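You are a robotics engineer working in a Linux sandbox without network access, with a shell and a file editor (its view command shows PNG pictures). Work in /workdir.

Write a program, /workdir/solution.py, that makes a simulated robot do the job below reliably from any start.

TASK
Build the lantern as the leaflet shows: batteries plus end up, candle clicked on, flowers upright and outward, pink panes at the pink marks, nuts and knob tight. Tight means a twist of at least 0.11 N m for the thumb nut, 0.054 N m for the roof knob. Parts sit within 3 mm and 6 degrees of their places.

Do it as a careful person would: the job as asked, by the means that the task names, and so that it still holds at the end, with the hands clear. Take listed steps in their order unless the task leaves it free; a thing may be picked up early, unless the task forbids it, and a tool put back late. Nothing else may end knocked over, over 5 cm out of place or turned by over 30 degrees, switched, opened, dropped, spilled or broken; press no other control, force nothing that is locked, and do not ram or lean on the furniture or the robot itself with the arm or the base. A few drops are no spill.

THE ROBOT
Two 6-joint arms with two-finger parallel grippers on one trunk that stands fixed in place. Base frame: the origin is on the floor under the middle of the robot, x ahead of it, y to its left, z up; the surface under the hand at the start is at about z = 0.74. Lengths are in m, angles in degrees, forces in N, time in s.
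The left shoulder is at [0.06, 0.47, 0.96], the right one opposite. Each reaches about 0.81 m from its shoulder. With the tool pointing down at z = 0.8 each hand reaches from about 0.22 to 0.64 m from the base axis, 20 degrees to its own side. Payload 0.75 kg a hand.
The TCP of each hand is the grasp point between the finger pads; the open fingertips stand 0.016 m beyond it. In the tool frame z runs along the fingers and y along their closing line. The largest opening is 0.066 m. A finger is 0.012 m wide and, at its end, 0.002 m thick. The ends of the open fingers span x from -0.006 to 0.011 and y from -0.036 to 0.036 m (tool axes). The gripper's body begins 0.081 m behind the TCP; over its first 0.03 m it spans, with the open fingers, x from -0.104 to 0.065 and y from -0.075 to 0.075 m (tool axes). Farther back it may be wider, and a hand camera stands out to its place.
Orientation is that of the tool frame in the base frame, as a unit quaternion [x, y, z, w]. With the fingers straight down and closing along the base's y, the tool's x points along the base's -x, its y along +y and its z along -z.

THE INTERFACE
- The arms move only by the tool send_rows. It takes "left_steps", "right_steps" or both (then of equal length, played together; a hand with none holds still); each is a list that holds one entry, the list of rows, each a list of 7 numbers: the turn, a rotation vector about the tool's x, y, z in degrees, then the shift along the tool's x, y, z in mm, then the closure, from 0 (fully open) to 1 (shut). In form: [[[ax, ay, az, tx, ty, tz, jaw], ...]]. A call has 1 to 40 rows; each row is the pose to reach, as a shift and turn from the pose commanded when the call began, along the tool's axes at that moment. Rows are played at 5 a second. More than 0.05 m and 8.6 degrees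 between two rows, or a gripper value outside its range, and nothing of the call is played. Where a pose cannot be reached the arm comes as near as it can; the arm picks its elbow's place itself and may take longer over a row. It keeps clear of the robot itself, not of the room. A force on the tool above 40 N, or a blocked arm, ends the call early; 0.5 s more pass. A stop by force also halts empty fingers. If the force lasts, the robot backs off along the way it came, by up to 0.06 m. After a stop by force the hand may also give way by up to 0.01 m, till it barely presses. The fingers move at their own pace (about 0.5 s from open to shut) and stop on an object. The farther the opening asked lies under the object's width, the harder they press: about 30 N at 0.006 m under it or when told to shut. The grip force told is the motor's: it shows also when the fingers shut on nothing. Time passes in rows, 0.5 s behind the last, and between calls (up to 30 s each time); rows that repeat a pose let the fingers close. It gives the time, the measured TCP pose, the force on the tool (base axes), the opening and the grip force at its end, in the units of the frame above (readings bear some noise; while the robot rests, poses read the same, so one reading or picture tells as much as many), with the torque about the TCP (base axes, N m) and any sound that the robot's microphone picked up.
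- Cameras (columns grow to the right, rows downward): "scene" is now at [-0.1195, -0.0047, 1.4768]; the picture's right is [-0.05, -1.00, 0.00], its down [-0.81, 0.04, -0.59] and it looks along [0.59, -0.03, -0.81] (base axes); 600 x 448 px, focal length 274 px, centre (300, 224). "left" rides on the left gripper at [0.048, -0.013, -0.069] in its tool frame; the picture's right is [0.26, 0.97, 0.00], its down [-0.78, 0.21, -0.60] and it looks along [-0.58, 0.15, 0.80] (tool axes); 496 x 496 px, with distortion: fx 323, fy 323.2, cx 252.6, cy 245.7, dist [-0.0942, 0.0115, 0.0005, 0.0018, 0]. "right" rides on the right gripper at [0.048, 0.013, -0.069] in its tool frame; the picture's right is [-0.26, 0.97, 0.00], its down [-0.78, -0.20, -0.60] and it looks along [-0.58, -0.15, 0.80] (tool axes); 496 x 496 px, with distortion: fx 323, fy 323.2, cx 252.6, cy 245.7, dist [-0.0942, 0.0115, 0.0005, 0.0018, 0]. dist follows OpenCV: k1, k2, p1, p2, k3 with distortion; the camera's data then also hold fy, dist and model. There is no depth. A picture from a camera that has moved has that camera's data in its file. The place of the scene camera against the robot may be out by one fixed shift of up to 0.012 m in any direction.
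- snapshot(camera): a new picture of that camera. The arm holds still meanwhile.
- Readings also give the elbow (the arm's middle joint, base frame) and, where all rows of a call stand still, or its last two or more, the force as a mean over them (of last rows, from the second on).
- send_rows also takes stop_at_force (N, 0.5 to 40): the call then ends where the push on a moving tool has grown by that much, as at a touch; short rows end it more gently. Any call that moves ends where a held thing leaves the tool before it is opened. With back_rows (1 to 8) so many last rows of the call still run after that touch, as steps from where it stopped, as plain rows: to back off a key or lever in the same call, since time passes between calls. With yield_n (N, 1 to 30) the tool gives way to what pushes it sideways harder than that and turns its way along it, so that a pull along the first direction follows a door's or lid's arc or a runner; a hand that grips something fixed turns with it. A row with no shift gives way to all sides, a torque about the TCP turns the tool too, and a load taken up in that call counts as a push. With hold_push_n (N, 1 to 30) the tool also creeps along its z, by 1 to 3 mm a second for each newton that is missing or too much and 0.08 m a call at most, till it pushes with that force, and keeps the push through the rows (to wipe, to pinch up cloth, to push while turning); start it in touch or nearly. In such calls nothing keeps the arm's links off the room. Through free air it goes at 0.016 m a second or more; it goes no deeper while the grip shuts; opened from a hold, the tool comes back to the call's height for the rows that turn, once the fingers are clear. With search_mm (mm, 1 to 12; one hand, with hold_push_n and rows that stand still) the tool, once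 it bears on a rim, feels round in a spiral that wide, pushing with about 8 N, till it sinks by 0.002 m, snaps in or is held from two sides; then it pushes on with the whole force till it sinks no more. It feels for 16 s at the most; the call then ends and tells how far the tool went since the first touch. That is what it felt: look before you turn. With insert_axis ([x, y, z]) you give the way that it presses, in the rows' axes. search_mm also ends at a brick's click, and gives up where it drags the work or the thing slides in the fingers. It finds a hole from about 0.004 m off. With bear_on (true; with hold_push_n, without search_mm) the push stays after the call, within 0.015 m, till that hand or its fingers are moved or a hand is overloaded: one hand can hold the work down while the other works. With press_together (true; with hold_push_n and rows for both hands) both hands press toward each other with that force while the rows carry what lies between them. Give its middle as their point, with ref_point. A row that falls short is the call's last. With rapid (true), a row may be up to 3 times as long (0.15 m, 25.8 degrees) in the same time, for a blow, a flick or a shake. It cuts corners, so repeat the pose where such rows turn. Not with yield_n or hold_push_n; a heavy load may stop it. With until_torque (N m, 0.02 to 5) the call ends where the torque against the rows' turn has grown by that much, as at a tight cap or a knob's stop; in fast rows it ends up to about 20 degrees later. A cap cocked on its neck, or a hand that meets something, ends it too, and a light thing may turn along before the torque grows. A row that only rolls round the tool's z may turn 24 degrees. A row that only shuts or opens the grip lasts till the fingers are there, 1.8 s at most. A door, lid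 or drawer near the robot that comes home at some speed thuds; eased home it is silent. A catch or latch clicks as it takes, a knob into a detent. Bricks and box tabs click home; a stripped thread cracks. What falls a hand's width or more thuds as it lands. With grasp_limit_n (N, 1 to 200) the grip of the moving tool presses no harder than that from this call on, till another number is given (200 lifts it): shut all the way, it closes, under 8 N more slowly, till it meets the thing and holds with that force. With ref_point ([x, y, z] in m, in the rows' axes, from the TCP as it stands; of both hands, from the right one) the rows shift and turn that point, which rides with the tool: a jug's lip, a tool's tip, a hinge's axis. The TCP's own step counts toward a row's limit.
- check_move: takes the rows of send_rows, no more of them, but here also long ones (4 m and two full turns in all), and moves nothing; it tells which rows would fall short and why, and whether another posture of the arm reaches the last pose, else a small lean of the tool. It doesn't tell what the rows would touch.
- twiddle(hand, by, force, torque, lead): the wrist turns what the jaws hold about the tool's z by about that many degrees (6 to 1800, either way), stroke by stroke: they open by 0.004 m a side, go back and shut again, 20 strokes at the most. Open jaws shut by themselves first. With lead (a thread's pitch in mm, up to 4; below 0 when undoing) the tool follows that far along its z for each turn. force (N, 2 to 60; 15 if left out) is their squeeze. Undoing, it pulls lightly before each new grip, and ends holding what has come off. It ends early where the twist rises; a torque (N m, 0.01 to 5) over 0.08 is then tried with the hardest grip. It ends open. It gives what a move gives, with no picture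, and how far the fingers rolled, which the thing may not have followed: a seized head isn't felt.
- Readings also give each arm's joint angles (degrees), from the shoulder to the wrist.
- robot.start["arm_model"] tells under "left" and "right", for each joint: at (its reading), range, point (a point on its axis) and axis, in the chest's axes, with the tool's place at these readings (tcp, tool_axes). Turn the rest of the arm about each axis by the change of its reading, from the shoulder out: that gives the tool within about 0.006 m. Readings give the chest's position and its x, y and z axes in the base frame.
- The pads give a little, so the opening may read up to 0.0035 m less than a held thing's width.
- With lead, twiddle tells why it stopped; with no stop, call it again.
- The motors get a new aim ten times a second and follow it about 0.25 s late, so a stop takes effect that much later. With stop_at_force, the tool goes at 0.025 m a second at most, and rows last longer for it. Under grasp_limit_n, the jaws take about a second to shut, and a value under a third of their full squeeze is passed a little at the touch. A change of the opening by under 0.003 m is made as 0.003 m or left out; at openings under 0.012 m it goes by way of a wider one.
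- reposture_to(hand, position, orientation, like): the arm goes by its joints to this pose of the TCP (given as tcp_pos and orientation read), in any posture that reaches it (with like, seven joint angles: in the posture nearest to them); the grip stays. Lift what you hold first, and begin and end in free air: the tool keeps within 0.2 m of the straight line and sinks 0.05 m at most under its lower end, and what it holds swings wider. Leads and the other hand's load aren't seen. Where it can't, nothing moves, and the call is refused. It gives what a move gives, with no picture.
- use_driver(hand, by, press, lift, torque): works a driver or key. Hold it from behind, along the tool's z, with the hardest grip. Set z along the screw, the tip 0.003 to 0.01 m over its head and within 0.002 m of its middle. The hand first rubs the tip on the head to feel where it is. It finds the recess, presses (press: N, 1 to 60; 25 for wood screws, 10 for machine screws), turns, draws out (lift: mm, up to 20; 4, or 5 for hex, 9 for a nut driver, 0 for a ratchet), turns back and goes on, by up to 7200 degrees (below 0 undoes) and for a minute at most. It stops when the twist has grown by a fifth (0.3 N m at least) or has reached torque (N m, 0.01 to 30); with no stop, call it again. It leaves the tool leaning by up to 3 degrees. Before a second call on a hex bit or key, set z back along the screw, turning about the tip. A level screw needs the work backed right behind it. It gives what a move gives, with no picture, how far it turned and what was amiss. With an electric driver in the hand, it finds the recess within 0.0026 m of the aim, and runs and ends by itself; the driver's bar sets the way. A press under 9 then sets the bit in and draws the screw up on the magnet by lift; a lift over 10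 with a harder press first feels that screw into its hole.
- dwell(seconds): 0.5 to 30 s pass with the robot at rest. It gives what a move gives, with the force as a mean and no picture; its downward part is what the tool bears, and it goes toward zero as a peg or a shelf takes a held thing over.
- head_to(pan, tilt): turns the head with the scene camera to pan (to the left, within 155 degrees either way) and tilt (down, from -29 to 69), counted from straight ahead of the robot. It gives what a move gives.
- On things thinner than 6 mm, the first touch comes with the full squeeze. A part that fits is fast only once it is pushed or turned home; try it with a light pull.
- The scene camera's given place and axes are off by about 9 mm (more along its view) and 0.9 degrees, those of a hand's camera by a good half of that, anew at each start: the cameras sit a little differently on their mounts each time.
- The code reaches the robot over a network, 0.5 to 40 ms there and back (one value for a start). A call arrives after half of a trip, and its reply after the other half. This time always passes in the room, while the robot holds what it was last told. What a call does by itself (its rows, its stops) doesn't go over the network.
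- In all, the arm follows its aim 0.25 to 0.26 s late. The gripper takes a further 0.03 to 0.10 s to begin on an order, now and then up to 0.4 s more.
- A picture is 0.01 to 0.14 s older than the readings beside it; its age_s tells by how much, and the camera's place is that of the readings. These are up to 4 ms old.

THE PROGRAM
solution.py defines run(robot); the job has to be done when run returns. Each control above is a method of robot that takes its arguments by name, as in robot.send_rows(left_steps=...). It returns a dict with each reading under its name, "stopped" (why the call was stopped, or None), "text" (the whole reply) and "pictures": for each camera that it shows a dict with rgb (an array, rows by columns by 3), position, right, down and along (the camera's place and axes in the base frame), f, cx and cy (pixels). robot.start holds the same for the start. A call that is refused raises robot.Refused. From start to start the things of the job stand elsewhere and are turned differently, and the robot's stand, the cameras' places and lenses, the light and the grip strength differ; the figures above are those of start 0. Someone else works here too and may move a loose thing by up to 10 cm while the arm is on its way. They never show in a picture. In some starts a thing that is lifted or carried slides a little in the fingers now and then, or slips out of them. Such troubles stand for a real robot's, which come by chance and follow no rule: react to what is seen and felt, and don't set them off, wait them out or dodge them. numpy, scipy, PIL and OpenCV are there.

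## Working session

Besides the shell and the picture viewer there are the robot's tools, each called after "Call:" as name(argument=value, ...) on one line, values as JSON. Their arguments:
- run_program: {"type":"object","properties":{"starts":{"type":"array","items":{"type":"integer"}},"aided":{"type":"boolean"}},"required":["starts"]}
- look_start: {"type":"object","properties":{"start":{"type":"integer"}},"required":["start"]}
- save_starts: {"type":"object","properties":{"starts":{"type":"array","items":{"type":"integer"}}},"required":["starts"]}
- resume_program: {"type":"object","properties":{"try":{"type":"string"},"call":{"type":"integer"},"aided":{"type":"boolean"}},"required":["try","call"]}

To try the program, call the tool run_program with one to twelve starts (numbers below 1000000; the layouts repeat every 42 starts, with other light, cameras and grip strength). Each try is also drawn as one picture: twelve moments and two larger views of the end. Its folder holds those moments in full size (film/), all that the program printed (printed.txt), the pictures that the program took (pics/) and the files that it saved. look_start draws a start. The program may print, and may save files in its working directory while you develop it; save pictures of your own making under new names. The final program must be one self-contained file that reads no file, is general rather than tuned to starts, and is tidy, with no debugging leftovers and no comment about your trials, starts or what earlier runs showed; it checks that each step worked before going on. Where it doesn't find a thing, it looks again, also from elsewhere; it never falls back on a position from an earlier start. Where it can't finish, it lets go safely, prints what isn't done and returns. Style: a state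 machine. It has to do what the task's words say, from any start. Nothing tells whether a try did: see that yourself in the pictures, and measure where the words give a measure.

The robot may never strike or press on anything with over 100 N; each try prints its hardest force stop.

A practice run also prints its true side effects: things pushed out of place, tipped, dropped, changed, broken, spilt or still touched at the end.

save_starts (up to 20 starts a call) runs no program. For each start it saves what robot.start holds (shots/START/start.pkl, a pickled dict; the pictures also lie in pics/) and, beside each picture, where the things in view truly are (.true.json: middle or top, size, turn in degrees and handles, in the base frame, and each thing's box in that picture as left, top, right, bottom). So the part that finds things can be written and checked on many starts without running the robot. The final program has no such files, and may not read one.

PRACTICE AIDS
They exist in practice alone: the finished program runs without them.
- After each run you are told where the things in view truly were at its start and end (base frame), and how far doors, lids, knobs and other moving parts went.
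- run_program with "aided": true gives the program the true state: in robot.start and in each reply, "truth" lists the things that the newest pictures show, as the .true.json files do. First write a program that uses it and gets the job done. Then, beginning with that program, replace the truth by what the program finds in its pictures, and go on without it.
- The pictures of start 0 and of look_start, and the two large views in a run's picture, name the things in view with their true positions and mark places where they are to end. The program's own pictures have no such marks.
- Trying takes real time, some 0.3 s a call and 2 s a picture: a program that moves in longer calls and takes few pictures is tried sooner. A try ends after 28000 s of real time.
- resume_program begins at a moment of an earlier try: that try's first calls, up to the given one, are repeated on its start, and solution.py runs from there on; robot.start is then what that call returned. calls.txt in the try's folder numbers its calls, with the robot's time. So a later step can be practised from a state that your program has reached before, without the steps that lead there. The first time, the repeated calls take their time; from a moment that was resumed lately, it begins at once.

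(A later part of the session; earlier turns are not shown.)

```bash
cd /workdir; cat src/s60_plan.py
```

```text
from s58_find import *


# ---------------------------------------------------------------- choosing grips

NEVER = 1e3


class Stance:
    """How an arm holds a part at one place: the poses, and the way in and out for the open hand."""

    def __init__(self, arm, part_pose, tool, width, opening, way, cost):
        self.arm, self.part_pose, self.tool, self.width = arm, part_pose, tool, width
        self.opening, self.way, self.cost = opening, way, cost


class Stroke:
    """A grip on a round part and the angles about the upright between which the arm can swing it, clockwise."""

    def __init__(self, arm, grip, width, first, angle, cost):
        self.arm, self.grip, self.width, self.first, self.angle, self.cost = arm, grip, width, first, angle, cost

    def tools(self, centre, start=0.0, end=1.0, sink=0.0):
        """The tool's poses, about 7.5 degrees apart, along a share of the stroke."""
        share = np.linspace(0, 1, int(abs(end - start) * self.angle / (7.4 * DEG)) + 2)
        angles = self.first - (start + (end - start) * share) * self.angle
        return pose(centre - sink * share[:, None] * UP, rot_z(angles)) @ self.grip

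    def postures(self, *way):
        return self.arm.cal.joints(self.tools(*way))


def reach_cost(q):
    room = joint_room(q)
    return np.where(room > 0, 5 * np.exp(-np.maximum(room, 0) / (3 * DEG)) + np.exp(-np.maximum(room, 0) / (12 * DEG)), NEVER)


def gap_cost(gap, least):
    return np.where(gap > least, 3 * np.exp(-np.maximum(gap - least, 0) / 4), NEVER)


def doubt(stance, failed):
    """The extra cost of a stance that is much like those that have failed."""
    return sum(4 * np.exp(-length(offset(stance.tool, other.tool) * np.repeat([1 / 30, 1 / (15 * DEG)], 3)) ** 2) for other in failed)


class Planner:
    """Finds a chain of grips that brings a part to its place, by hand-overs or set-downs if need be."""

    def __init__(self, cell):
        self.cell, self.failed = cell, []

    def stances(self, arm, part, places, tools, widths, rise, play, askew=False):
        """For each grip the best stance with the part at one of the places, or None.

        The hand must be able to rise by rise with the part, and to come and go opened by play; its tips may brush the ground.
        If the places are askew, the part lies as it was seen until the fingers turn it.
        """
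        things = [(thing[0], shifted(thing[1], -2 * UP)) if thing is self.cell.ground else thing for thing in self.cell.things([part])]
        around, itself = things + [(part.shape, part.pose)] * askew, [(part.shape, np.eye(4))]
        best = [None] * len(tools)
        for width in np.unique(widths):
            g, v = combinations(np.flatnonzero(widths == width), range(len(places)))
            T = places[v] @ tools[g]
            heights = np.linspace(0, rise, int(rise / 30) + 2)
            cost = np.max([reach_cost(arm.cal.joints(shifted(T, h * UP))) for h in (0, rise)], 0)
            g, v, T, cost = (a[cost < NEVER] for a in (g, v, T, cost))
            opening = min(WIDEST, width + play)
            hand, gap = gripper_shape(arm.hand, opening), np.full(len(T), 14.0)
            gap = np.minimum(gap, clearance(FOREARM_SHAPE, arm.cal.forearm(arm.cal.joints(T)), things, 22.0) - 8) if len(T) else gap
            for shape, h in [(hand, 0)] + [(gripper_shape(arm.hand, width), h) for h in heights[1:]]:
                k = np.flatnonzero(gap > 0)
                if len(k):
                    gap[k] = np.minimum(gap[k], clearance(shape, shifted(T[k], h * UP), things if h else around, 14.0) + (h > 0))
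            g, v, T, cost, gap = (a[gap > 0] for a in (g, v, T, cost, gap))
            if not len(T):
                continue
            upward = unit(UP - T[:, 2, 1:2] * T[:, :3, 1])
            for way in (-T[:, :3, 2], unit(upward - T[:, :3, 2]), upward):
                free = gap
                for d in (12, 25, 45):
                    free = np.minimum(free, clearance(hand, shifted(T, d * way), around, 14.0) + 0.05 * d)
                free = np.where(clearance(hand, inverse(places[v]) @ shifted(T, 45 * way), itself, 8.0) < 2, -1, free)
                total = np.maximum(cost, reach_cost(arm.cal.joints(shifted(T, 45 * way)))) + gap_cost(free, 0.5) + 1.5 * askew
                for k in np.flatnonzero(total < NEVER):
                    if best[g[k]] is None or total[k] < best[g[k]].cost - 0.05:
                        best[g[k]] = Stance(arm, places[v[k]], T[k], width, opening, way[k], total[k])
        return best

    def ranked(self, part, places, rise, play, askew=False):
        """(arm, number of the grip, stance) for all grips that serve at one of the places, best first."""
        kind, found = part.kind, []
        for arm in [arm for arm in self.cell.arms if arm.held in (None, part)]:
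            for g, stance in enumerate(self.stances(arm, part, places, kind.tools, kind.widths, rise, play, askew)):
                if stance:
                    stance.cost += kind.costs[g] / 2 + doubt(stance, self.failed)
                    found.append((arm, g, stance))
        return sorted(found, key=lambda entry: entry[2].cost)

    def takes(self, part, lift=30.0):
        """The ranked grips on a part where it lies; failing easy ones, also those that turn or tip a light part into line."""
        kind, T = part.kind, part.pose
        found = self.ranked(part, kind.variants(T), lift, 14)
        if kind in (BATTERY, HOLDER, NUT, KNOB) and not (found and found[0][2].cost < 4):
            if kind is HOLDER or abs(T[2, 2]) < 0.5:
                places = [kind.variants(about(part.middle, rot_z(a * DEG)) @ T) for a in (-24, -12, 12, 24)]
            else:
                pinch = (25 + 17 * T[2, 2] if kind is BATTERY else 10) * UP
                places = [kind.variants(T) @ about(pinch, rot_x(a * DEG)) for a in (-12, 12)]
            found += self.ranked(part, np.vstack(places), lift, 20, True)
        return sorted(found, key=lambda entry: entry[2].cost)

    def effort(self, part):
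        """The cost of the easiest grip on a part where it lies."""
        return min([stance.cost for _, _, stance in self.takes(part)[:1]] + [30])

    def errands(self, part):
        """What has to be done first if posts or a pane bar the way to a part.

        Posts are stood aside. A pane stands only in its slot, so the other hand keeps it while the part itself is moved.
        """
        cell, everything = self.cell, self.cell.parts
        near = sorted((p for p in cell.loose(POST, *PANES) if p.pose is not None), key=lambda p: length(p.middle - part.middle))[:2]
        least, blockers, taker = self.effort(part), [], None
        for group in [[p] for p in near] + [near] * all(p.kind is POST for p in near):
            if least > 6 and group:
                cell.parts = [p for p in everything if p not in group]
                takes, cell.parts = self.takes(part), everything
                if takes and takes[0][2].cost + 2.5 * len(group) < least:
                    least, blockers, taker = takes[0][2].cost + 2.5 * len(group), group, takes[0][0]
        if all(p.kind is POST for p in blockers):
            return [Errand(post) for post in blockers]
        pane = blockers[0]
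        stand = Part(STAND, pose((*min(STANDS, key=lambda stand: length(pane.middle[:2] - stand)), 0)))
        return [Errand(pane, taker.partner), Errand(part), Goal(pane.kind, stand, np.eye(4), 16, hover=28, part=pane)]

    def meeting(self, part, giver, held, width, taker, g):
        """Where and how the taker can get grip g on a part that the giver holds by the tool pose held."""
        kind = part.kind
        wanted = kind.variants(np.eye(4)) @ kind.tools[g]
        opening = min(WIDEST, kind.widths[g] + 16)
        mine, theirs = gripper_shape(giver.hand, min(WIDEST, width + 12)), gripper_shape(taker.hand, opening)
        giving = [(gripper_shape(giver.hand, width), held), (mine, held), (mine, held @ pose((0, 0, -15)))]
        gap = np.min([clearance(gripper_shape(taker.hand, kind.widths[g]), wanted, giving, 12.0)]
                     + [clearance(theirs, wanted @ pose((0, 0, -d)), giving[:1], 12.0) for d in (0, 10, 25)], 0)
        best = None, NEVER
        for k in np.argsort(-gap, kind="stable")[:6]:
            if gap[k] < 3:
                break
            heading, pitch, roll, x, y = combinations(np.arange(-100, 101, 20) * DEG, np.arange(10, 111, 20) * DEG,
                                                      np.arange(0, 360, 30) * DEG, (400, 470), (-120, 0, 120))
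            toward = -1 if giver.hand == "left" else 1
            T = inverse(self.cell.kit) @ pose(np.c_[x, y, 1060 + 0 * x], aimed(toward * 70 * DEG + heading, pitch, roll))
            place = T @ inverse(held)
            q_giver, q_taker = giver.cal.joints(T), taker.cal.joints(place @ wanted[k])
            cost = (gap_cost(gap[k], 3) + reach_cost(q_giver) + reach_cost(q_taker) + 0.5 * (1 - place[:, 2, 2])
                    + reach_cost(taker.cal.joints(place @ wanted[k] @ pose((0, 0, -50))))
                    + reach_cost(giver.cal.joints(T @ pose((0, 0, -50)))))
            for n in np.argsort(cost)[:8]:
                if cost[n] < best[1] and self.cell.elbow_room(giver, q_giver[n], q_taker[n])[0] > 15:
                    things = self.cell.things([part])
                    if min(clearance(shape, at, things)[0] for shape, at in
                           ((mine, T[n]), (theirs, place[n] @ wanted[k]), (part.shape, place[n]))) > 22:
                        tool = place[n] @ wanted[k]
                        best = (q_giver[n], Stance(taker, place[n], tool, kind.widths[g], opening, -tool[:3, 2], cost[n])), cost[n]
        return best

    def free_spots(self, part):
        """Poses in which the part can stand on the mat with the most room around it; tall parts and low ones are kept apart."""
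        cell = self.cell
        x, y = combinations(np.arange(MAT[0] + 30, MAT[1] - 20, 15), np.arange(MAT[2] + 40, MAT[3] - 30, 15))
        spots = pose(np.c_[x, y, 0 * x])
        shunned = [cell.base] + cell.loose(HOLDER, BATTERY, CANDLE) if part.kind is POST else cell.loose(POST, *PANES)
        apart = np.min([np.hypot(x - p.middle[0], y - p.middle[1]) for p in shunned if p.pose is not None] + [0 * x + 220], 0)
        room = clearance(part.shape, spots, [thing for thing in cell.things([part]) if thing is not cell.ground], 45.0)
        merit = np.where(room > 8, 0.6 * room + 0.22 * apart - 0.04 * np.abs(y + cell.kit[1, 3]), -NEVER)
        chosen = []
        while len(chosen) < 5 and merit.max() > -NEVER:
            chosen.append(spots[merit.argmax()])
            merit[length(spots[:, :3, 3] - chosen[-1][:3, 3]) < 60] = -NEVER
        return chosen

    def resting_places(self, part):
        """Poses in which a part can be left: a pane in a free stand, anything else on the mat, upright ones first."""
        panes = [p for p in self.cell.loose(*PANES) if p.pose is not None and p is not part]
        for stand in STANDS if part.kind in PANES else ():
            if all(length(pane.middle[:2] - stand) > 20 for pane in panes):
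                yield pose((*stand, 0))
        for R, spot, yaw in itertools.product(part.kind.rests or [np.eye(3)], self.free_spots(part), np.arange(8) * np.pi / 4):
            T = spot @ pose(R=rot_z(yaw) @ R) @ pose(-part.kind.middle)
            yield shifted(T, -apply(T, part.shape.skin)[:, 2].min() * UP)

    def put_away(self, arm):
        """An easy stance that rests the held part."""
        part, best = arm.held, None
        for T in self.resting_places(part):
            stance = self.stances(arm, part, part.kind.variants(T), inverse(arm.grip)[None], np.array([arm.width]), 30, 10)[0]
            if stance and (not best or stance.cost < best.cost - 0.5):
                best = stance
            if best and best.cost < 2:
                break
        if not best:
            raise Trouble(f"found no place to put the {part.kind.name} down")
        return best

    def stroke(self, part, centre):
        """The best of the widest turns that the arms can give a round part at centre by grips from above, or None."""
        kind, n, step, found = part.kind, 48, 7.5 * DEG, []
        things = self.cell.things([part])
        for arm, (tool, width) in itertools.product(self.cell.arms, zip(kind.tools, kind.widths)):
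            pitch = angle_between(tool[:3, 2], -UP)
            T = pose(centre, rot_z(np.arange(n) * step)) @ tool
            q = arm.cal.joints(T)
            room = np.minimum(joint_room(q), joint_room(arm.cal.joints(shifted(T, 14 * UP))))
            k = np.flatnonzero(room > 3 * DEG)
            if pitch > 65 * DEG or not len(k):
                continue
            free = np.zeros(n, bool)
            free[k] = np.minimum(clearance(gripper_shape(arm.hand, width + 11), T[k], things, 5.0) + 8,
                                 clearance(FOREARM_SHAPE, arm.cal.forearm(q[k]), things, 12.0)) > 9
            joined = free & np.roll(free, -1) & (np.abs(q - np.roll(q, -1, 0)).max(1) < 20 * DEG)
            runs = [next((m for m in range(20) if not joined[(first + m) % n]), 20) for first in range(n)]
            first = max(range(n), key=lambda i: (runs[i], room[np.arange(i, i + runs[i] + 1) % n].min()))
            if runs[first] > 3:
                found.append(Stroke(arm, tool, width, (first + runs[first]) * step, runs[first] * step, 20 / runs[first] + 0.5 * pitch))
        return min(found, key=lambda stroke: stroke.cost, default=None)

    def nearer_home(self):
        """A free place for the lantern, at most 30 mm from its first one, that is well within the reach of both arms."""
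        cell = self.cell
        ideal = np.mean([arm.cal.shoulder[:3, 3] for arm in cell.arms], 0) + (380, 0, 0)
        places = np.vstack([ring(0, 0, 0, radius, 16) for radius in (0, 15, 30)])
        things = [thing for thing in cell.things([part for part in cell.parts if part.built]) if thing is not cell.ground]
        return places[np.argmin(length((places - ideal)[:, :2]) + 4 * gap_cost(clearance(BASE.shape, pose(places), things), 2))]

    def first_step(self, part, goal, lift):
        """The next move of the cheapest chain for a part: (name of the state, what it needs)."""
        kind = part.kind
        ends = self.ranked(part, goal.places, goal.rise, goal.play)
        while goal.drops[1:] and not (ends and ends[0][2].cost < 3.5):
            goal.drops = goal.drops[1:]
            ends = self.ranked(part, goal.places, goal.rise, goal.play)
        holder = self.cell.holder(part)
        if holder:
            held = inverse(holder.grip)
            direct = self.stances(holder, part, goal.places, held[None], np.array([holder.width]), goal.rise, goal.play)[0]
            if direct:
                direct.cost += doubt(direct, self.failed)
            begins = [(holder, held, holder.width, 0.0, direct, None)]
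        else:
            direct = {(arm, g): stance for arm, g, stance in ends}
            begins = [(arm, kind.tools[g], kind.widths[g], stance.cost, direct.get((arm, g)), stance)
                      for arm, g, stance in self.takes(part, lift)]
        best = min([(cost + end.cost, ("place", end), pick) for _, _, _, cost, end, pick in begins if end],
                   key=lambda chain: chain[0], default=(NEVER, None, None))
        for extra, step in ((4, self.by_hand_over), (5, self.by_set_down), (9, self.by_two_hand_overs)):
            if best[0] > extra + (4 if holder else 1) and begins and ends:
                costs = [(arm, g, stance.cost) for arm, g, stance in ends]
                chains = [(cost + extra, *rest) for cost, *rest in step(part, begins, costs, best[0] - extra)]
                best = min([best] + chains, key=lambda chain: chain[0])
        if best[1] is None:
            raise Trouble(f"found no way to bring the {kind.name} to its place")
        self.chain = best
        return best[1] if holder else ("pick", best[2])

    def errand_step(self, errand):
        """The next move for a part that is to go aside or to be kept."""
        part, holder = errand.part, self.cell.holder(errand.part)
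        if errand.done or (holder and holder is errand.keeper):
            return "advance", None
        if holder and not errand.keeper:
            return "set_down", self.put_away(holder)
        if holder:
            ends = [(errand.keeper, g, cost) for g, cost in enumerate(part.kind.costs)]
            chains = self.by_hand_over(part, [(holder, inverse(holder.grip), holder.width, 0.0, None, None)], ends, NEVER)
            moves = [move for _, move, _ in sorted(chains, key=lambda chain: chain[0])]
        else:
            moves = [("pick", stance) for _, _, stance in self.takes(part)]
        if not moves:
            raise Trouble(f"found no way to move the {part.kind.name} aside")
        return moves[0]

    def by_hand_over(self, part, begins, ends, bound):
        pairs = [(begin[3] + end[2], begin, end) for begin in begins for end in ends if begin[0] is not end[0]]
        pairs.sort(key=lambda pair: pair[0] - 0.02 * min(60, length(apply(pair[1][1], PAD) - apply(part.kind.tools[pair[2][1]], PAD)))
                   - angle_between(pair[1][1][:3, 2], part.kind.tools[pair[2][1]][:3, 2]) / 2)
        found = 0
        for cost, (giver, held, width, _, _, pick), (taker, g, _) in pairs[:300]:
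            if cost < bound and found < 6:
                meeting, more = self.meeting(part, giver, held, width, taker, g)
                if meeting:
                    found += 1
                    yield cost + more, ("hand_over", meeting), pick

    def by_two_hand_overs(self, part, begins, ends, bound):
        kind = part.kind
        for giver, held, width, cost, _, pick in begins[:3]:
            taker = giver.partner
            for g in np.argsort(kind.tools[:, :3, 2] @ held[:3, 2] - 0.01 * length(kind.tools[:, :3, 3] - held[:3, 3]))[:40:4]:
                meeting, more = self.meeting(part, giver, held, width, taker, g)
                if meeting:
                    onward = self.by_hand_over(part, [(taker, kind.tools[g], kind.widths[g], cost + more, None, None)], ends, bound)
                    for total, _, _ in itertools.islice(onward, 1):
                        yield total, ("hand_over", meeting), pick
                        return

    def by_set_down(self, part, begins, ends, bound):
        kind = part.kind
        if kind in (POST, BATTERY, FRAME, *PANES):
            return
        for spot in self.free_spots(part):
            places, onward, there = kind.variants(spot), NEVER, []
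            for arm in self.cell.arms:
                grips = [(g, cost) for owner, g, cost in ends if owner is arm][:12]
                mine = [begin for begin in begins if begin[0] is arm][:12]
                if grips:
                    index = [g for g, _ in grips]
                    again = self.stances(arm, part, places, kind.tools[index], kind.widths[index], 30, 14)
                    onward = min([onward] + [stance.cost + cost for stance, (_, cost) in zip(again, grips) if stance])
                if mine:
                    there += zip(mine, self.stances(arm, part, places, *(np.array([begin[n] for begin in mine]) for n in (1, 2)), 30, 10))
            for begin, stance in there:
                if stance and onward < bound:
                    yield begin[3] + stance.cost + onward, ("set_down", stance), begin[5]


class Goal:
    """Where any part of a kind, or a certain part, belongs against a parent.

    It meets the mouth of its seat depth above that pose. It is let go, with the fingers opened by play,
    at the lowest of the heights drops that the hand can come down to.
    """

    def __init__(self, kind, parent, relative, depth, drops=(0.0,), play=8.0, hover=12.0, part=None):
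        self.kind, self.parent, self.relative, self.part = kind, parent, relative, part
        self.depth, self.drops, self.play, self.hover = depth, drops, play, hover
        self.tried, self.detours = False, 0

    @property
    def drop(self):
        return self.drops[0]

    @property
    def rise(self):
        return self.depth - self.drop + self.hover

    @property
    def pose(self):
        T = self.parent.pose @ self.relative
        return pose(T[:3, 3], turn_onto(T[:3, 2], UP) @ T[:3, :3])

    @property
    def places(self):
        return self.kind.variants(shifted(self.pose, self.drop * UP))


class Errand:
    """A part that must make way: it is to be stood aside or, if an arm is named, to be kept in that hand."""

    def __init__(self, part, keeper=None):
        self.part, self.kind, self.keeper, self.done = part, part.kind, keeper, False
```

```bash
cd /workdir; cat src/s58_find.py src/s57_eyes.py
```

```text
from s57_eyes import *


# ---------------------------------------------------------------- finding loose parts

CELL = 4.0
LOOK_ALIKES = (ROOF,), (FRAME,), (CANDLE,), (POST,), (HOLDER,), (PANES[0],), (PANES[1],), (NUT, KNOB), (BATTERY,)


def clear_of(points, things):
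    """Which of the points lie in none of the things."""
    free = np.ones(len(points), bool)
    for shape, T in things:
        local = apply(inverse(T), points)
        for planes, _, middle, radius in shape.solids:
            k = np.flatnonzero(length(local - middle) < radius)
            free[k] &= (local[k] @ planes[:, :3].T + planes[:, 3]).max(1) > 0
    return free


def find_kit(picture):
    """The kit's pose in the robot's frame, and whether the scene picture bears it out; the picture gets its pose in the kit's frame."""
    group = [(racks_shape(), np.eye(4)), (BASE.shape, np.eye(4))] + [(part.shape, part.pose) for part in racked_parts()]
    fit = Fit([(picture, picture.told, [])], group)
    match = max((fit.solve(pose((x, y, MAT_HEIGHT)), spread((25, 25, 6), (0.7, 0.7, 1.5))) for x in (440, 520) for y in (-90, -10, 70)),
                key=lambda match: match.share)
    picture.camera = inverse(match.pose) @ picture.told
    return pose(np.r_[match.pose[:2, 3], MAT_HEIGHT], rot_z(rot_log(match.pose[:3, :3])[2])), match.share > 0.4


def find_leaflet(picture):
    """The leaflet as things to keep clear of: where the picture shows it, or else wherever it could stand."""
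    shape = leaflet_shape()
    fit = Fit([(picture, picture.camera, [])], [(shape, np.eye(4))])
    match = max((fit.solve(pose((195, y, 0), rot_z(yaw * DEG)), spread((25, 35, 0.5), (0.1, 0.5, 5)), 6)
                 for y in (-50, 10, 70) for yaw in (-10, 10)), key=lambda match: match.share)
    note("leaflet", match.share, show(offset(match.pose, np.eye(4))))
    return [(shape, match.pose)] if match.share > 0.5 else [(shape, pose((165, y, 0))) for y in (-80, 80)]


class Sighting:
    """A guess at what lies somewhere and how, with the share of its edges and of its colours that the pictures bear out."""

    def __init__(self, kind, prior, cov, cost):
        self.kind, self.prior, self.cov, self.cost = kind, prior, cov, cost
        self.pose, self.edges, self.colour, self.views, self.merit = prior, 0.0, 0.0, 0, -1.0

    def take(self, match, colour):
        self.pose, self.edges, self.colour, self.views = match.pose, match.share, colour, int((match.shares > 0.35).sum())
        self.merit = match.merit + 0.4 * colour - self.cost

    @property
    def likely(self):
        return self.edges > 0.42 and self.colour > 0.4 and self.edges + 0.4 * self.colour > 0.7


class Finder:
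    """Finds loose parts: colours say where to look, and edges say what lies there and how."""

    def __init__(self, cell, eyes):
        self.cell, self.eyes = cell, eyes
        x, y = np.meshgrid(np.arange(-252, 210, CELL), np.arange(-500, 490, CELL), indexing="ij")
        self.grid, self.grid_size = np.c_[x.ravel(), y.ravel(), 0 * x.ravel()], x.shape

    def floor(self, points):
        """The height of what is under the points: table, mat, racks or the base's deck."""
        cell, z = self.cell, np.full(len(points), TABLE)
        for solids, T in ((cell.ground[0].solids + cell.racks[0].solids, np.eye(4)), (BASE.shape.solids[:1], cell.base.pose)):
            local = apply(inverse(T), points)[:, :2]
            for _, skin, _, _ in solids:
                over = ((local > skin.min(0)[:2]) & (local < skin.max(0)[:2])).all(1)
                z[over] = np.maximum(z[over], skin[:, 2].max())
        return z

    def blur(self, values, sigma):
        return cv2.GaussianBlur(np.float32(values).reshape(self.grid_size), (0, 0), sigma / CELL).ravel()

    def spots(self, kind, pictures):
        """Places where the pictures show a part's colours and nothing known accounts for them, the best first."""
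        size = min(np.ptp(kind.shape.skin, axis=0).min() / 2, 14.0)
        points = self.grid + (self.floor(self.grid) + max(size, 5.0))[:, None] * UP
        votes = np.array([np.max([likeness(rgb, p.mat, colour) * (1, 0.6)[n] for n, colour in enumerate(kind.colours) if colour != "amber"], 0)
                          * p.inside(apply(inverse(p.camera), points)) for p in pictures for rgb in [p.colours(points)]])
        k = np.flatnonzero((votes.max(0) > 0.35) & clear_of(points + (18, 0, 0), self.cell.leaflet))
        things = self.cell.things()
        seen = np.array([p.shows(points[k], things, -2.5) for p in pictures])
        score = np.zeros(len(points))
        score[k] = (votes[:, k] * seen).sum(0) / (seen.sum(0) + 0.6)
        score = self.blur(score ** 2, 0.55 * size + 1)
        found = []
        while score.max() > 0.04 and len(found) < 12:
            found.append((score.max(), points[score.argmax()]))
            score[length(points - found[-1][1]) < 0.7 * kind.radius + 8] = 0
        return found

    def guesses(self, kind, point):
        """The ways a part may rest near a point: flat, leaning on the mat's edge, or in its stand."""
        reach = 4.5 + 0.2 * kind.radius
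        edges = [(np.pi, point[0] - MAT[0]), (0, MAT[1] - point[0]), (-np.pi / 2, point[1] - MAT[2]), (np.pi / 2, MAT[3] - point[1])]
        leaning = [(heading, lean * DEG) for heading, inside in edges if -kind.radius - 5 < inside < 8
                   for lean in ((7, 20, 33) if kind.radius > 20 else (20, 35, 50, 65))]
        for n, rest in enumerate(kind.rests):
            period = 360 // kind.turns if abs(rest[2, 2]) > 0.99 else 360
            yaws = np.arange(0, period, 30) * DEG if period > 30 else [0.0]
            for yaw, (heading, lean) in itertools.product(yaws, [(0, 0)] + leaning * (n == 0)):
                R = rot_z(heading) @ rot_y(lean) @ rot_z(yaw - heading) @ rest
                skin = (kind.shape.skin - kind.middle) @ R.T + point * (1, 1, 0)
                highest = (self.floor(skin) - skin[:, 2]).max()
                J, tilt = lever(-R @ kind.middle), 6 if lean else 0.8
                cov = J @ spread((reach, reach, 2.5 if lean else 0.6), (tilt, tilt, 10 if len(yaws) > 1 else 0.1)) @ J.T
                for z in {round(highest, 1), round(highest if lean else self.floor(point[None])[0] - skin[:, 2].min(), 1)}:
                    yield Sighting(kind, pose(np.r_[point[:2], z] - R @ kind.middle, R), cov, 0.03 * (lean > 0) + 0.02 * (n > 0))
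        for part in racked_parts():
            if part.kind is kind and length((part.middle - point)[:2]) < 50:
                yield Sighting(kind, part.pose, spread((1.5, 4, 0.5), (0.5, 2, 1)), -0.02)

    def painted(self, kind, T, views):
        """The share of a part's visible surface that has its colour; small areas of another colour count more."""
        right, whole = np.zeros((2, len(kind.colours)))
        for picture, camera, others in views:
            eye = apply(inverse(T), camera[:3, 3])
            for colour, middles, areas in kind.shape.patches:
                sight, n = unit(eye - middles), kind.colours.index(colour)
                weight = np.sum(areas * sight, 1) * (np.sum(unit(areas) * sight, 1) > 0.25) * ~kind.shape.hides(eye, middles + 0.5 * sight)
                points = apply(T, middles[weight > 0])
                weight = weight[weight > 0] * picture.shows(points, others)
                right[n] += weight @ likeness(picture.colours(points), picture.mat, colour)
                whole[n] += weight.sum()
        return (right / np.maximum(whole, 1)) @ whole ** 0.3 / max((whole ** 0.3).sum(), 1)

    def views(self, point, radius, pictures, without):
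        """The pieces of the three pictures that show a place best, with the things that may stand in the way."""
        around = point + cuboid(*[(-1, 0, 1)] * 3) * (radius + 12)
        core = point + cuboid((-1, 0, 1), (-1, 0, 1), (0, 1)) * 0.4 * radius
        things = [thing for thing in self.cell.things(without) if thing is not self.cell.ground]
        merits = [p.shows(core, things).mean() ** 2 / length(p.camera[:3, 3] - point) for p in pictures]
        views = []
        for k in np.argsort(merits)[::-1][:3]:
            if merits[k] > 3e-4:
                piece, eye = pictures[k].cut(around), pictures[k].camera[:3, 3]
                near = [(shape, T) for shape, T in things + piece.hands
                        if shape.hides(apply(inverse(T), eye), apply(inverse(T), around), -0.5 * radius - 5).any()]
                piece.hands = []
                views.append((piece, piece.camera, near))
        return views

    def identify(self, kinds, point, pictures, without=(), hints=()):
        """The best sighting of one of the kinds near a point, or None if no picture shows the place."""
        views, sightings = self.views(point, max(kind.radius for kind in kinds), pictures, without), []
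        for kind in kinds if views else ():
            fit = Fit(views, [(kind.shape, np.eye(4))], (0.7, 0.01))
            guesses = [hint for hint in hints if hint.kind is kind] + list(self.guesses(kind, point))
            for guess in guesses:
                match = fit.rough(guess.prior, guess.cov, 1, 600)
                guess.take(match, self.painted(kind, match.pose, views) if match.share > 0.25 else 0.0)
            for guess in sorted(guesses, key=lambda guess: -guess.merit)[:4]:
                match = fit.finish(guess.pose, guess.prior, guess.cov)
                guess.take(match, self.painted(kind, match.pose, views))
                sightings.append(guess)
        note("  seen", point.round(), [(s.kind.name[-4:], int(100 * s.edges), int(100 * s.colour), s.views, int(angle_between(s.pose[:3, 2], UP) / DEG)) for s in sorted(sightings, key=lambda s: -s.merit)[:4]])
        return max(sightings, key=lambda sighting: sighting.merit, default=None)

    def detect(self, pictures, fresh):
        """Gives a pose to each lost part that two pictures show; returns places in the fresh ones that need a closer look."""
        cell, unsure = self.cell, []
        for group in LOOK_ALIKES:
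            lost = [part for part in cell.lost() if part.kind in group]
            for score, point in self.spots(group[0], pictures)[:len(lost) + 7] if lost else ():
                things = cell.things()
                if lost and any(p.shows(point[None] + 2 * UP, things, 0.0)[0] for p in fresh):
                    best = self.identify(group, point, pictures)
                    part = best and best.likely and next((part for part in lost if part.kind is best.kind), None)
                    if part and best.views > 1:
                        part.pose = best.pose
                        lost.remove(part)
                    elif part or (best and best.colour > 0.65 and score > 0.12):
                        unsure.append((score + bool(part), point, group))
        return [point for _, point, group in sorted(unsure, key=lambda entry: -entry[0]) if any(part.kind in group for part in cell.lost())]

    def watch(self, target, points, elevation, avoid, **options):
        """A picture by the arm on the target's side or else by the other one, or None."""
        cell = self.cell
        for arm in cell.arms[::1 if target[1] + cell.kit[1, 3] > 0 else -1]:
            if not arm.held:
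                cell.park(arm.partner)
            picture = self.eyes.watch(arm, target, points, elevation, avoid, **options)
            if picture:
                return picture.cut()
        return None

    def close_looks(self, target, points, elevations, seen_through=()):
        """Pictures of some points from nearby, each from another side."""
        pictures = []
        for elevation in elevations:
            picture = self.watch(target, points, elevation, [target - p.camera[:3, 3] for p in pictures], seen_through=seen_through)
            pictures += [picture] * bool(picture)
        return pictures

    def search(self, wanted, near=None, pictures=()):
        """Looks over the table, first round the point near, until the wanted parts are all found or nothing is left unseen."""
        cell, pictures, examined, done = self.cell, list(pictures), [], 0
        points = self.grid + (self.floor(self.grid) + 6)[:, None] * UP
        need = (clear_of(points, cell.things()) & (np.abs(points[:, 1]) < 450) & (points[:, 0] < 180)).astype(float)
        if near is not None:
            need *= 1 + 30 * np.exp(-(length((points - near)[:, :2]) / 120) ** 2)
        counted = 0
        for n in range(26):
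            for picture in pictures[counted:]:
                need[picture.shows(points, cell.things())] *= 0.25
            counted, target = len(pictures), points[self.blur(need, 55).argmax()]
            weight = need * (length(points - target) < 150)
            marks = points[cell.random.choice(len(points), 50, p=weight / weight.sum())]
            picture = self.watch(target, marks, (78, 58)[n % 2], [], distances=(270, 320))
            pictures += [picture] * bool(picture)
            need[length(points - target) < 50] *= 0.5
            if n % 2 and (near is not None or n > 4) and len(pictures) > done:
                unsure, done = self.detect(pictures, pictures[done:]), len(pictures)
                for point in [point for point in unsure if all(length(point - old) > 15 for old in examined)][:2]:
                    examined.append(point)
                    pictures += self.close_looks(point, point + ring(0, 0, 2, 14, 8), (60, 45))
                if len(pictures) > done:
                    self.detect(pictures, pictures[done:])
                    done = len(pictures)
                if all(part.pose is not None for part in wanted):
                    break
        note("  searched", n + 1, len(pictures), [part.kind.name for part in cell.lost()])

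    def inspect(self, part):
        """Looks at a loose part from two sides and finds its pose anew; if it is not there, it counts as lost."""
        kind, point = part.kind, part.middle
        group = next(group for group in LOOK_ALIKES if kind in group)
        marks = apply(part.pose, kind.shape.skin[::len(kind.shape.skin) // 24 + 1])
        pictures = self.close_looks(point, marks[marks[:, 2] > point[2] - 0.5 * kind.radius], (55, 40), [part])
        J = lever(part.pose[:3, 3] - point)
        best = self.identify(group, point, pictures, [part], [Sighting(kind, part.pose, J @ spread(2, 4) @ J.T, 0.04)])
        part.pose = None
        if best and best.likely and self.cell.loose(best.kind):
            (part if best.kind is kind else self.cell.loose(best.kind)[0]).pose = best.pose
        return pictures

    def check_seat(self, part, goal, over):
        """The pose of a part that should be at most over above its seat, or None if it is not to be seen there."""
        cell, kind = self.cell, part.kind
        part.pose = shifted(goal.pose, over * UP)
        pictures = [self.eyes.look(arm) for arm in cell.arms if not cell.parked(arm)]
        marks = apply(part.pose, kind.shape.skin[::len(kind.shape.skin) // 40 + 1])
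        marks = marks[marks[:, 2] >= np.percentile(marks[:, 2], 65)]
        for closer in (False, True):
            if closer:
                pictures = self.close_looks(marks.mean(0), np.vstack([marks, self.eyes.base_marks()]), (40, 25), [part])
            heights = np.arange(-2, over + (20 if closer else 6), 2.5) if pictures else ()
            matches = [self.eyes.measure(part, pictures, shifted(goal.pose, h * UP), spread(1, 2), 2) for h in heights]
            match = max(matches, key=lambda match: match.merit, default=None)
            note("  seat", match and (match.shares, show(offset(match.pose, goal.pose))))
            if match and (match.share > 0.35 if closer else (match.shares > 0.45).sum() > 1
                          and length(offset(match.pose, goal.pose)[:3] - over * UP) < 2.2):
                return match.pose
        return None
from s55_cell import *


# ---------------------------------------------------------------- looking with the hands' cameras

def base_doubt(shift, turn):
    """The covariance of the unknowns that comes from the base alone, for a move in mm and degrees."""
    return np.diag(np.r_[np.zeros(36), shift, shift, turn * DEG] ** 2)


class Eyes:
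    """Takes pictures, and by them keeps both arms' calibration and the base's place up to date (a Kalman filter)."""

    def __init__(self, cell):
        self.cell = cell
        self.cov = np.diag(np.r_[Calibration.DOUBT, Calibration.DOUBT, 0, 0, 0] ** 2) + base_doubt(3, 1.5)
        self.looks, self.misses = dict.fromkeys(HANDS, 0), 0
        self.mats = dict.fromkeys(HANDS, np.array([125.0, 135, 145]))

    def columns(self, arm):
        return slice(0, 18) if arm.hand == "left" else slice(18, 36)

    @property
    def base_lost(self):
        """Whether the last pictures that should have shown the base did not."""
        return self.misses > 1

    def disturb(self, shift=2.0):
        """The base lies loose on the mat, and may have been moved."""
        self.cov += base_doubt(shift, 0.5 * shift)

    def update(self, H, S, found, info):
        """Takes in a fit whose prior S came from the unknowns by H; without info only the estimate moves."""
        gain = self.cov @ H.T @ np.linalg.inv(S)
        x = gain @ found
        if info is not None:
            self.cov = self.cov - gain @ (S - np.linalg.inv(np.linalg.inv(S) + info)) @ gain.T
            self.cov = (self.cov + self.cov.T) / 2
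        for arm in self.cell.arms:
            arm.cal.adjust(x[self.columns(arm)])
        self.move_base(x[36:])

    def move_base(self, x):
        """Shifts the base and all that is built on it by x[:2], and turns it by x[2]."""
        move = nudged(self.cell.base.pose, np.r_[x[:2], 0, 0, 0, x[2]]) @ inverse(self.cell.base.pose)
        for part in self.cell.parts:
            if part.built:
                part.pose = move @ part.pose

    def see_fingers(self, arm, picture):
        """The fingers' edges tell where the camera sits on the tool."""
        H = np.zeros((6, 39))
        H[:, self.columns(arm)][:, 12:] = -lever(-arm.cal.mount[:3, 3])
        S = H @ self.cov @ H.T + spread(0.3, 0.02)
        match = Fit([(picture, arm.cal.mount, [])], [(finger_edges(arm.gap), np.eye(4))]).solve(np.eye(4), S)
        if match.share > 0.55:
            self.update(H, S, offset(match.pose, np.eye(4)), match.info)

    def match_landmark(self, arm, picture, landmark, cov):
        """Fits "base", "racks" or the whole "kit" in the camera's frame; returns the match, and H and S for an update."""
        cell, C = self.cell, arm.cal.camera(arm.q)
        group = {"racks": [cell.racks], "base": [(p.shape, p.pose) for p in cell.parts if p.built and p.kind in (BASE, FRAME)],
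                 "kit": [cell.racks] + [(p.shape, p.pose) for p in cell.parts if p.pose is not None and not cell.holder(p)]}[landmark]
        back = inverse(C)
        H = np.zeros((6, 39))
        H[:, self.columns(arm)] = -arm.cal.slopes(arm.q)
        if landmark == "base":
            H[:, 36:] = lever(C[:3, 3] - cell.base.pose[:3, 3])[:, [0, 1, 5]]
        H = turned(back[:3, :3]) @ H
        S = H @ cov @ H.T + spread(0.35, 0.09) * (25 if landmark == "kit" else 1)
        others = [t for t in cell.things() if t is not cell.ground and all(t[1] is not T for _, T in group)]
        others += [t for a in cell.arms for t in cell.burden(a)]
        fit = Fit([(picture, np.eye(4), [(s, back @ T) for s, T in others])], [(s, back @ T) for s, T in group])
        return fit.solve(np.eye(4), S, 12 if np.trace(S[:3, :3]) > 100 else 3), H, S

    def see_landmark(self, arm, picture, landmark, doubt=0.0, least=0.42):
        """Fits a landmark, with a doubt added to that of the unknowns.

        Returns the share of edges found, or None if too few are in sight; from a share of least on, the fit is taken in.
        """
        cell, cov = self.cell, self.cov + doubt
        for rough in (True, False):
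            match, H, S = self.match_landmark(arm, picture, landmark, cov)
            if match.count < (60 if np.trace(S[:3, :3]) < 100 else 200):
                return None
            if match.share < least:
                return match.share
            found, camera = offset(match.pose, np.eye(4)), arm.cal.camera(arm.q) @ inverse(match.pose)
            rough, base = rough and length(found[3:]) > DEG, cell.base.pose
            self.cov = cov
            self.update(H, S, found, None if rough else match.info)
            if not rough:
                picture.camera = cell.base.pose @ inverse(base) @ camera if landmark == "base" else camera
                return match.share

    def find_base(self, arm, picture):
        """Looks for a base that is not where it was, ever farther off and at ever greater turns; returns the share of edges found, or 0."""
        base, camera = self.cell.base, arm.cal.camera(arm.q)
        before = base.pose
        tries = [(8, 0, 0, 0), (35, 0, 0, 0)] + [(20, 0, 0, turn) for turn in (-9, 9, -18, 18)]
        tries += [(25, *move) for move in itertools.product((0, -70, 70), (0, -70, 70), (0, -15, 15, -30, 30))] * self.base_lost
        for shift, x, y, turn in tries:
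            self.move_base(np.array([x, y, turn * DEG]))
            match = self.match_landmark(arm, picture, "base", self.cov + base_doubt(shift, 3))[0]
            if match.count > 200 and match.share > 0.36:
                self.move_base(offset(camera @ match.pose @ inverse(camera) @ base.pose, base.pose)[[0, 1, 5]])
                share = self.see_landmark(arm, picture, "base", base_doubt(3, 1.5), 0.55) or 0
                if share > 0.55:
                    return share
            self.move_base(offset(before, base.pose)[[0, 1, 5]])
        return 0.0

    def look(self, arm, picture=None):
        """Takes a picture with an arm's camera and finds where it was taken from."""
        cell = self.cell
        picture = picture or cell.snapshot(arm.hand)
        if not arm.held and self.looks[arm.hand] < 5:
            self.see_fingers(arm, picture)
        columns = np.arange(39)[self.columns(arm)]
        self.cov[columns[6:12], columns[6:12]] += (0.008 * DEG) ** 2
        picture.camera = arm.cal.camera(arm.q)
        picture.hands = [t for a in cell.arms for t in cell.burden(a, cell.parts)]
        shares = picture.shares
        if self.looks[arm.hand] < 3:
            shares["kit"] = self.see_landmark(arm, picture, "kit")
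        if self.looks[arm.hand] or (shares["kit"] or 0) > 0.42:
            shares.update((landmark, self.see_landmark(arm, picture, landmark)) for landmark in ("racks", "base"))
        if shares.get("base") is not None:
            if shares["base"] < 0.42:
                shares["base"] = max(shares["base"], self.find_base(arm, picture))
            self.misses = 0 if shares["base"] > 0.42 else self.misses + int(shares["base"] < 0.25)
        self.looks[arm.hand] += int((shares.get("base") or 0) > 0.5)
        picture.mat = self.see_mat(arm, picture)
        return picture

    def see_mat(self, arm, picture):
        """The colour of the bare mat, in this picture if it shows enough of it."""
        x, y = combinations(np.arange(MAT[0] + 15, MAT[1] - 10, 20), np.arange(MAT[2] + 15, MAT[3] - 10, 20))
        points = np.c_[x, y, 0 * x + 1]
        points = points[picture.shows(points, self.cell.things() + [t for arm in self.cell.arms for t in self.cell.burden(arm)], -0.5)]
        if len(points) > 40:
            self.mats[arm.hand] = np.median(picture.colours(points), axis=0)
        return self.mats[arm.hand]

    def viewpoints(self, arm, target, points, distances, elevation, avoid, seen_through, reserved):
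        """Free postures from which the camera, aimed at the target, sees most points, not along the lines to avoid."""
        cell = self.cell
        heading, dip, roll, distance = combinations(np.arange(0, 360, 20) * DEG, np.arange(10, 90, 12) * DEG,
                                                    np.arange(0, 360, 30) * DEG, distances)
        R = aimed(heading, np.pi / 2 - dip, roll)
        sight = R[..., 2]
        cameras = pose(target - distance[:, None] * sight, R @ rot_x(-14 * DEG))
        q = arm.cal.joints(cameras @ inverse(arm.cal.mount))
        cost = 2.5 * np.abs(dip - elevation * DEG) + 0.25 * np.abs(q - arm.aim).sum(1) + 0.002 * distance
        for line in avoid:
            cost += 3 * np.abs(sight @ unit(line)) ** 2
        order = np.flatnonzero(joint_room(q) > 3 * DEG)
        order = order[np.argsort(cost[order])]
        things, found = cell.things(seen_through) + cell.burden(arm.partner, seen_through), []
        for batch in np.array_split(order, len(order) // 40 + 1):
            if not len(batch) or len(found) > 100 or (len(found) > 5 and cost[batch[0]] > min(found)[0]):
                break
            for k in batch[cell.room(arm, q[batch], 22.0, reserved) >= 22]:
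                eye, Q = cameras[k, :3, 3], apply(inverse(cameras[k]), points)
                hidden = np.abs(Q[:, :2]).max(1) > 0.75 * Q[:, 2]
                for shape, T in things + [(arm.shape, arm.cal.tool(q[k])), (FOREARM_SHAPE, arm.cal.forearm(q[k]))]:
                    hidden |= shape.hides(apply(inverse(T), eye), apply(inverse(T), points - 2 * sight[k]))
                found.append((cost[k] + 8 * hidden.mean(), k))
        return [q[k] for _, k in sorted(found)]

    def watch(self, arm, target, points, elevation=30, avoid=(), seen_through=(), distances=(160, 210, 270), reserved=()):
        """Takes a picture of the points from a good place, if the hand is free and finds one."""
        if arm.held:
            return None
        self.cell.open_hand(arm, WIDEST)
        postures = self.viewpoints(arm, np.asarray(target, float), np.asarray(points, float), distances, elevation, avoid, seen_through, reserved)
        for q in postures[:2] + postures[2:20:4]:
            if self.cell.try_going(arm, q):
                return self.look(arm)
        return None

    def base_marks(self):
        return apply(self.cell.base.pose, np.vstack([square(0, 0, DECK + 1, 150, 150), ring(0, 0, DECK + 1, 70, 4)]))

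    def measure(self, part, pictures, prior, cov, keep=3):
        """Fits a part's pose to pictures."""
        others = [thing for thing in self.cell.things([part]) if thing is not self.cell.ground]
        slack = 0.3, 1 / length(np.ptp(part.shape.skin, axis=0))
        return Fit([(p, p.camera, others + p.hands) for p in pictures], [(part.shape, np.eye(4))], slack).solve(prior, cov, keep)
```

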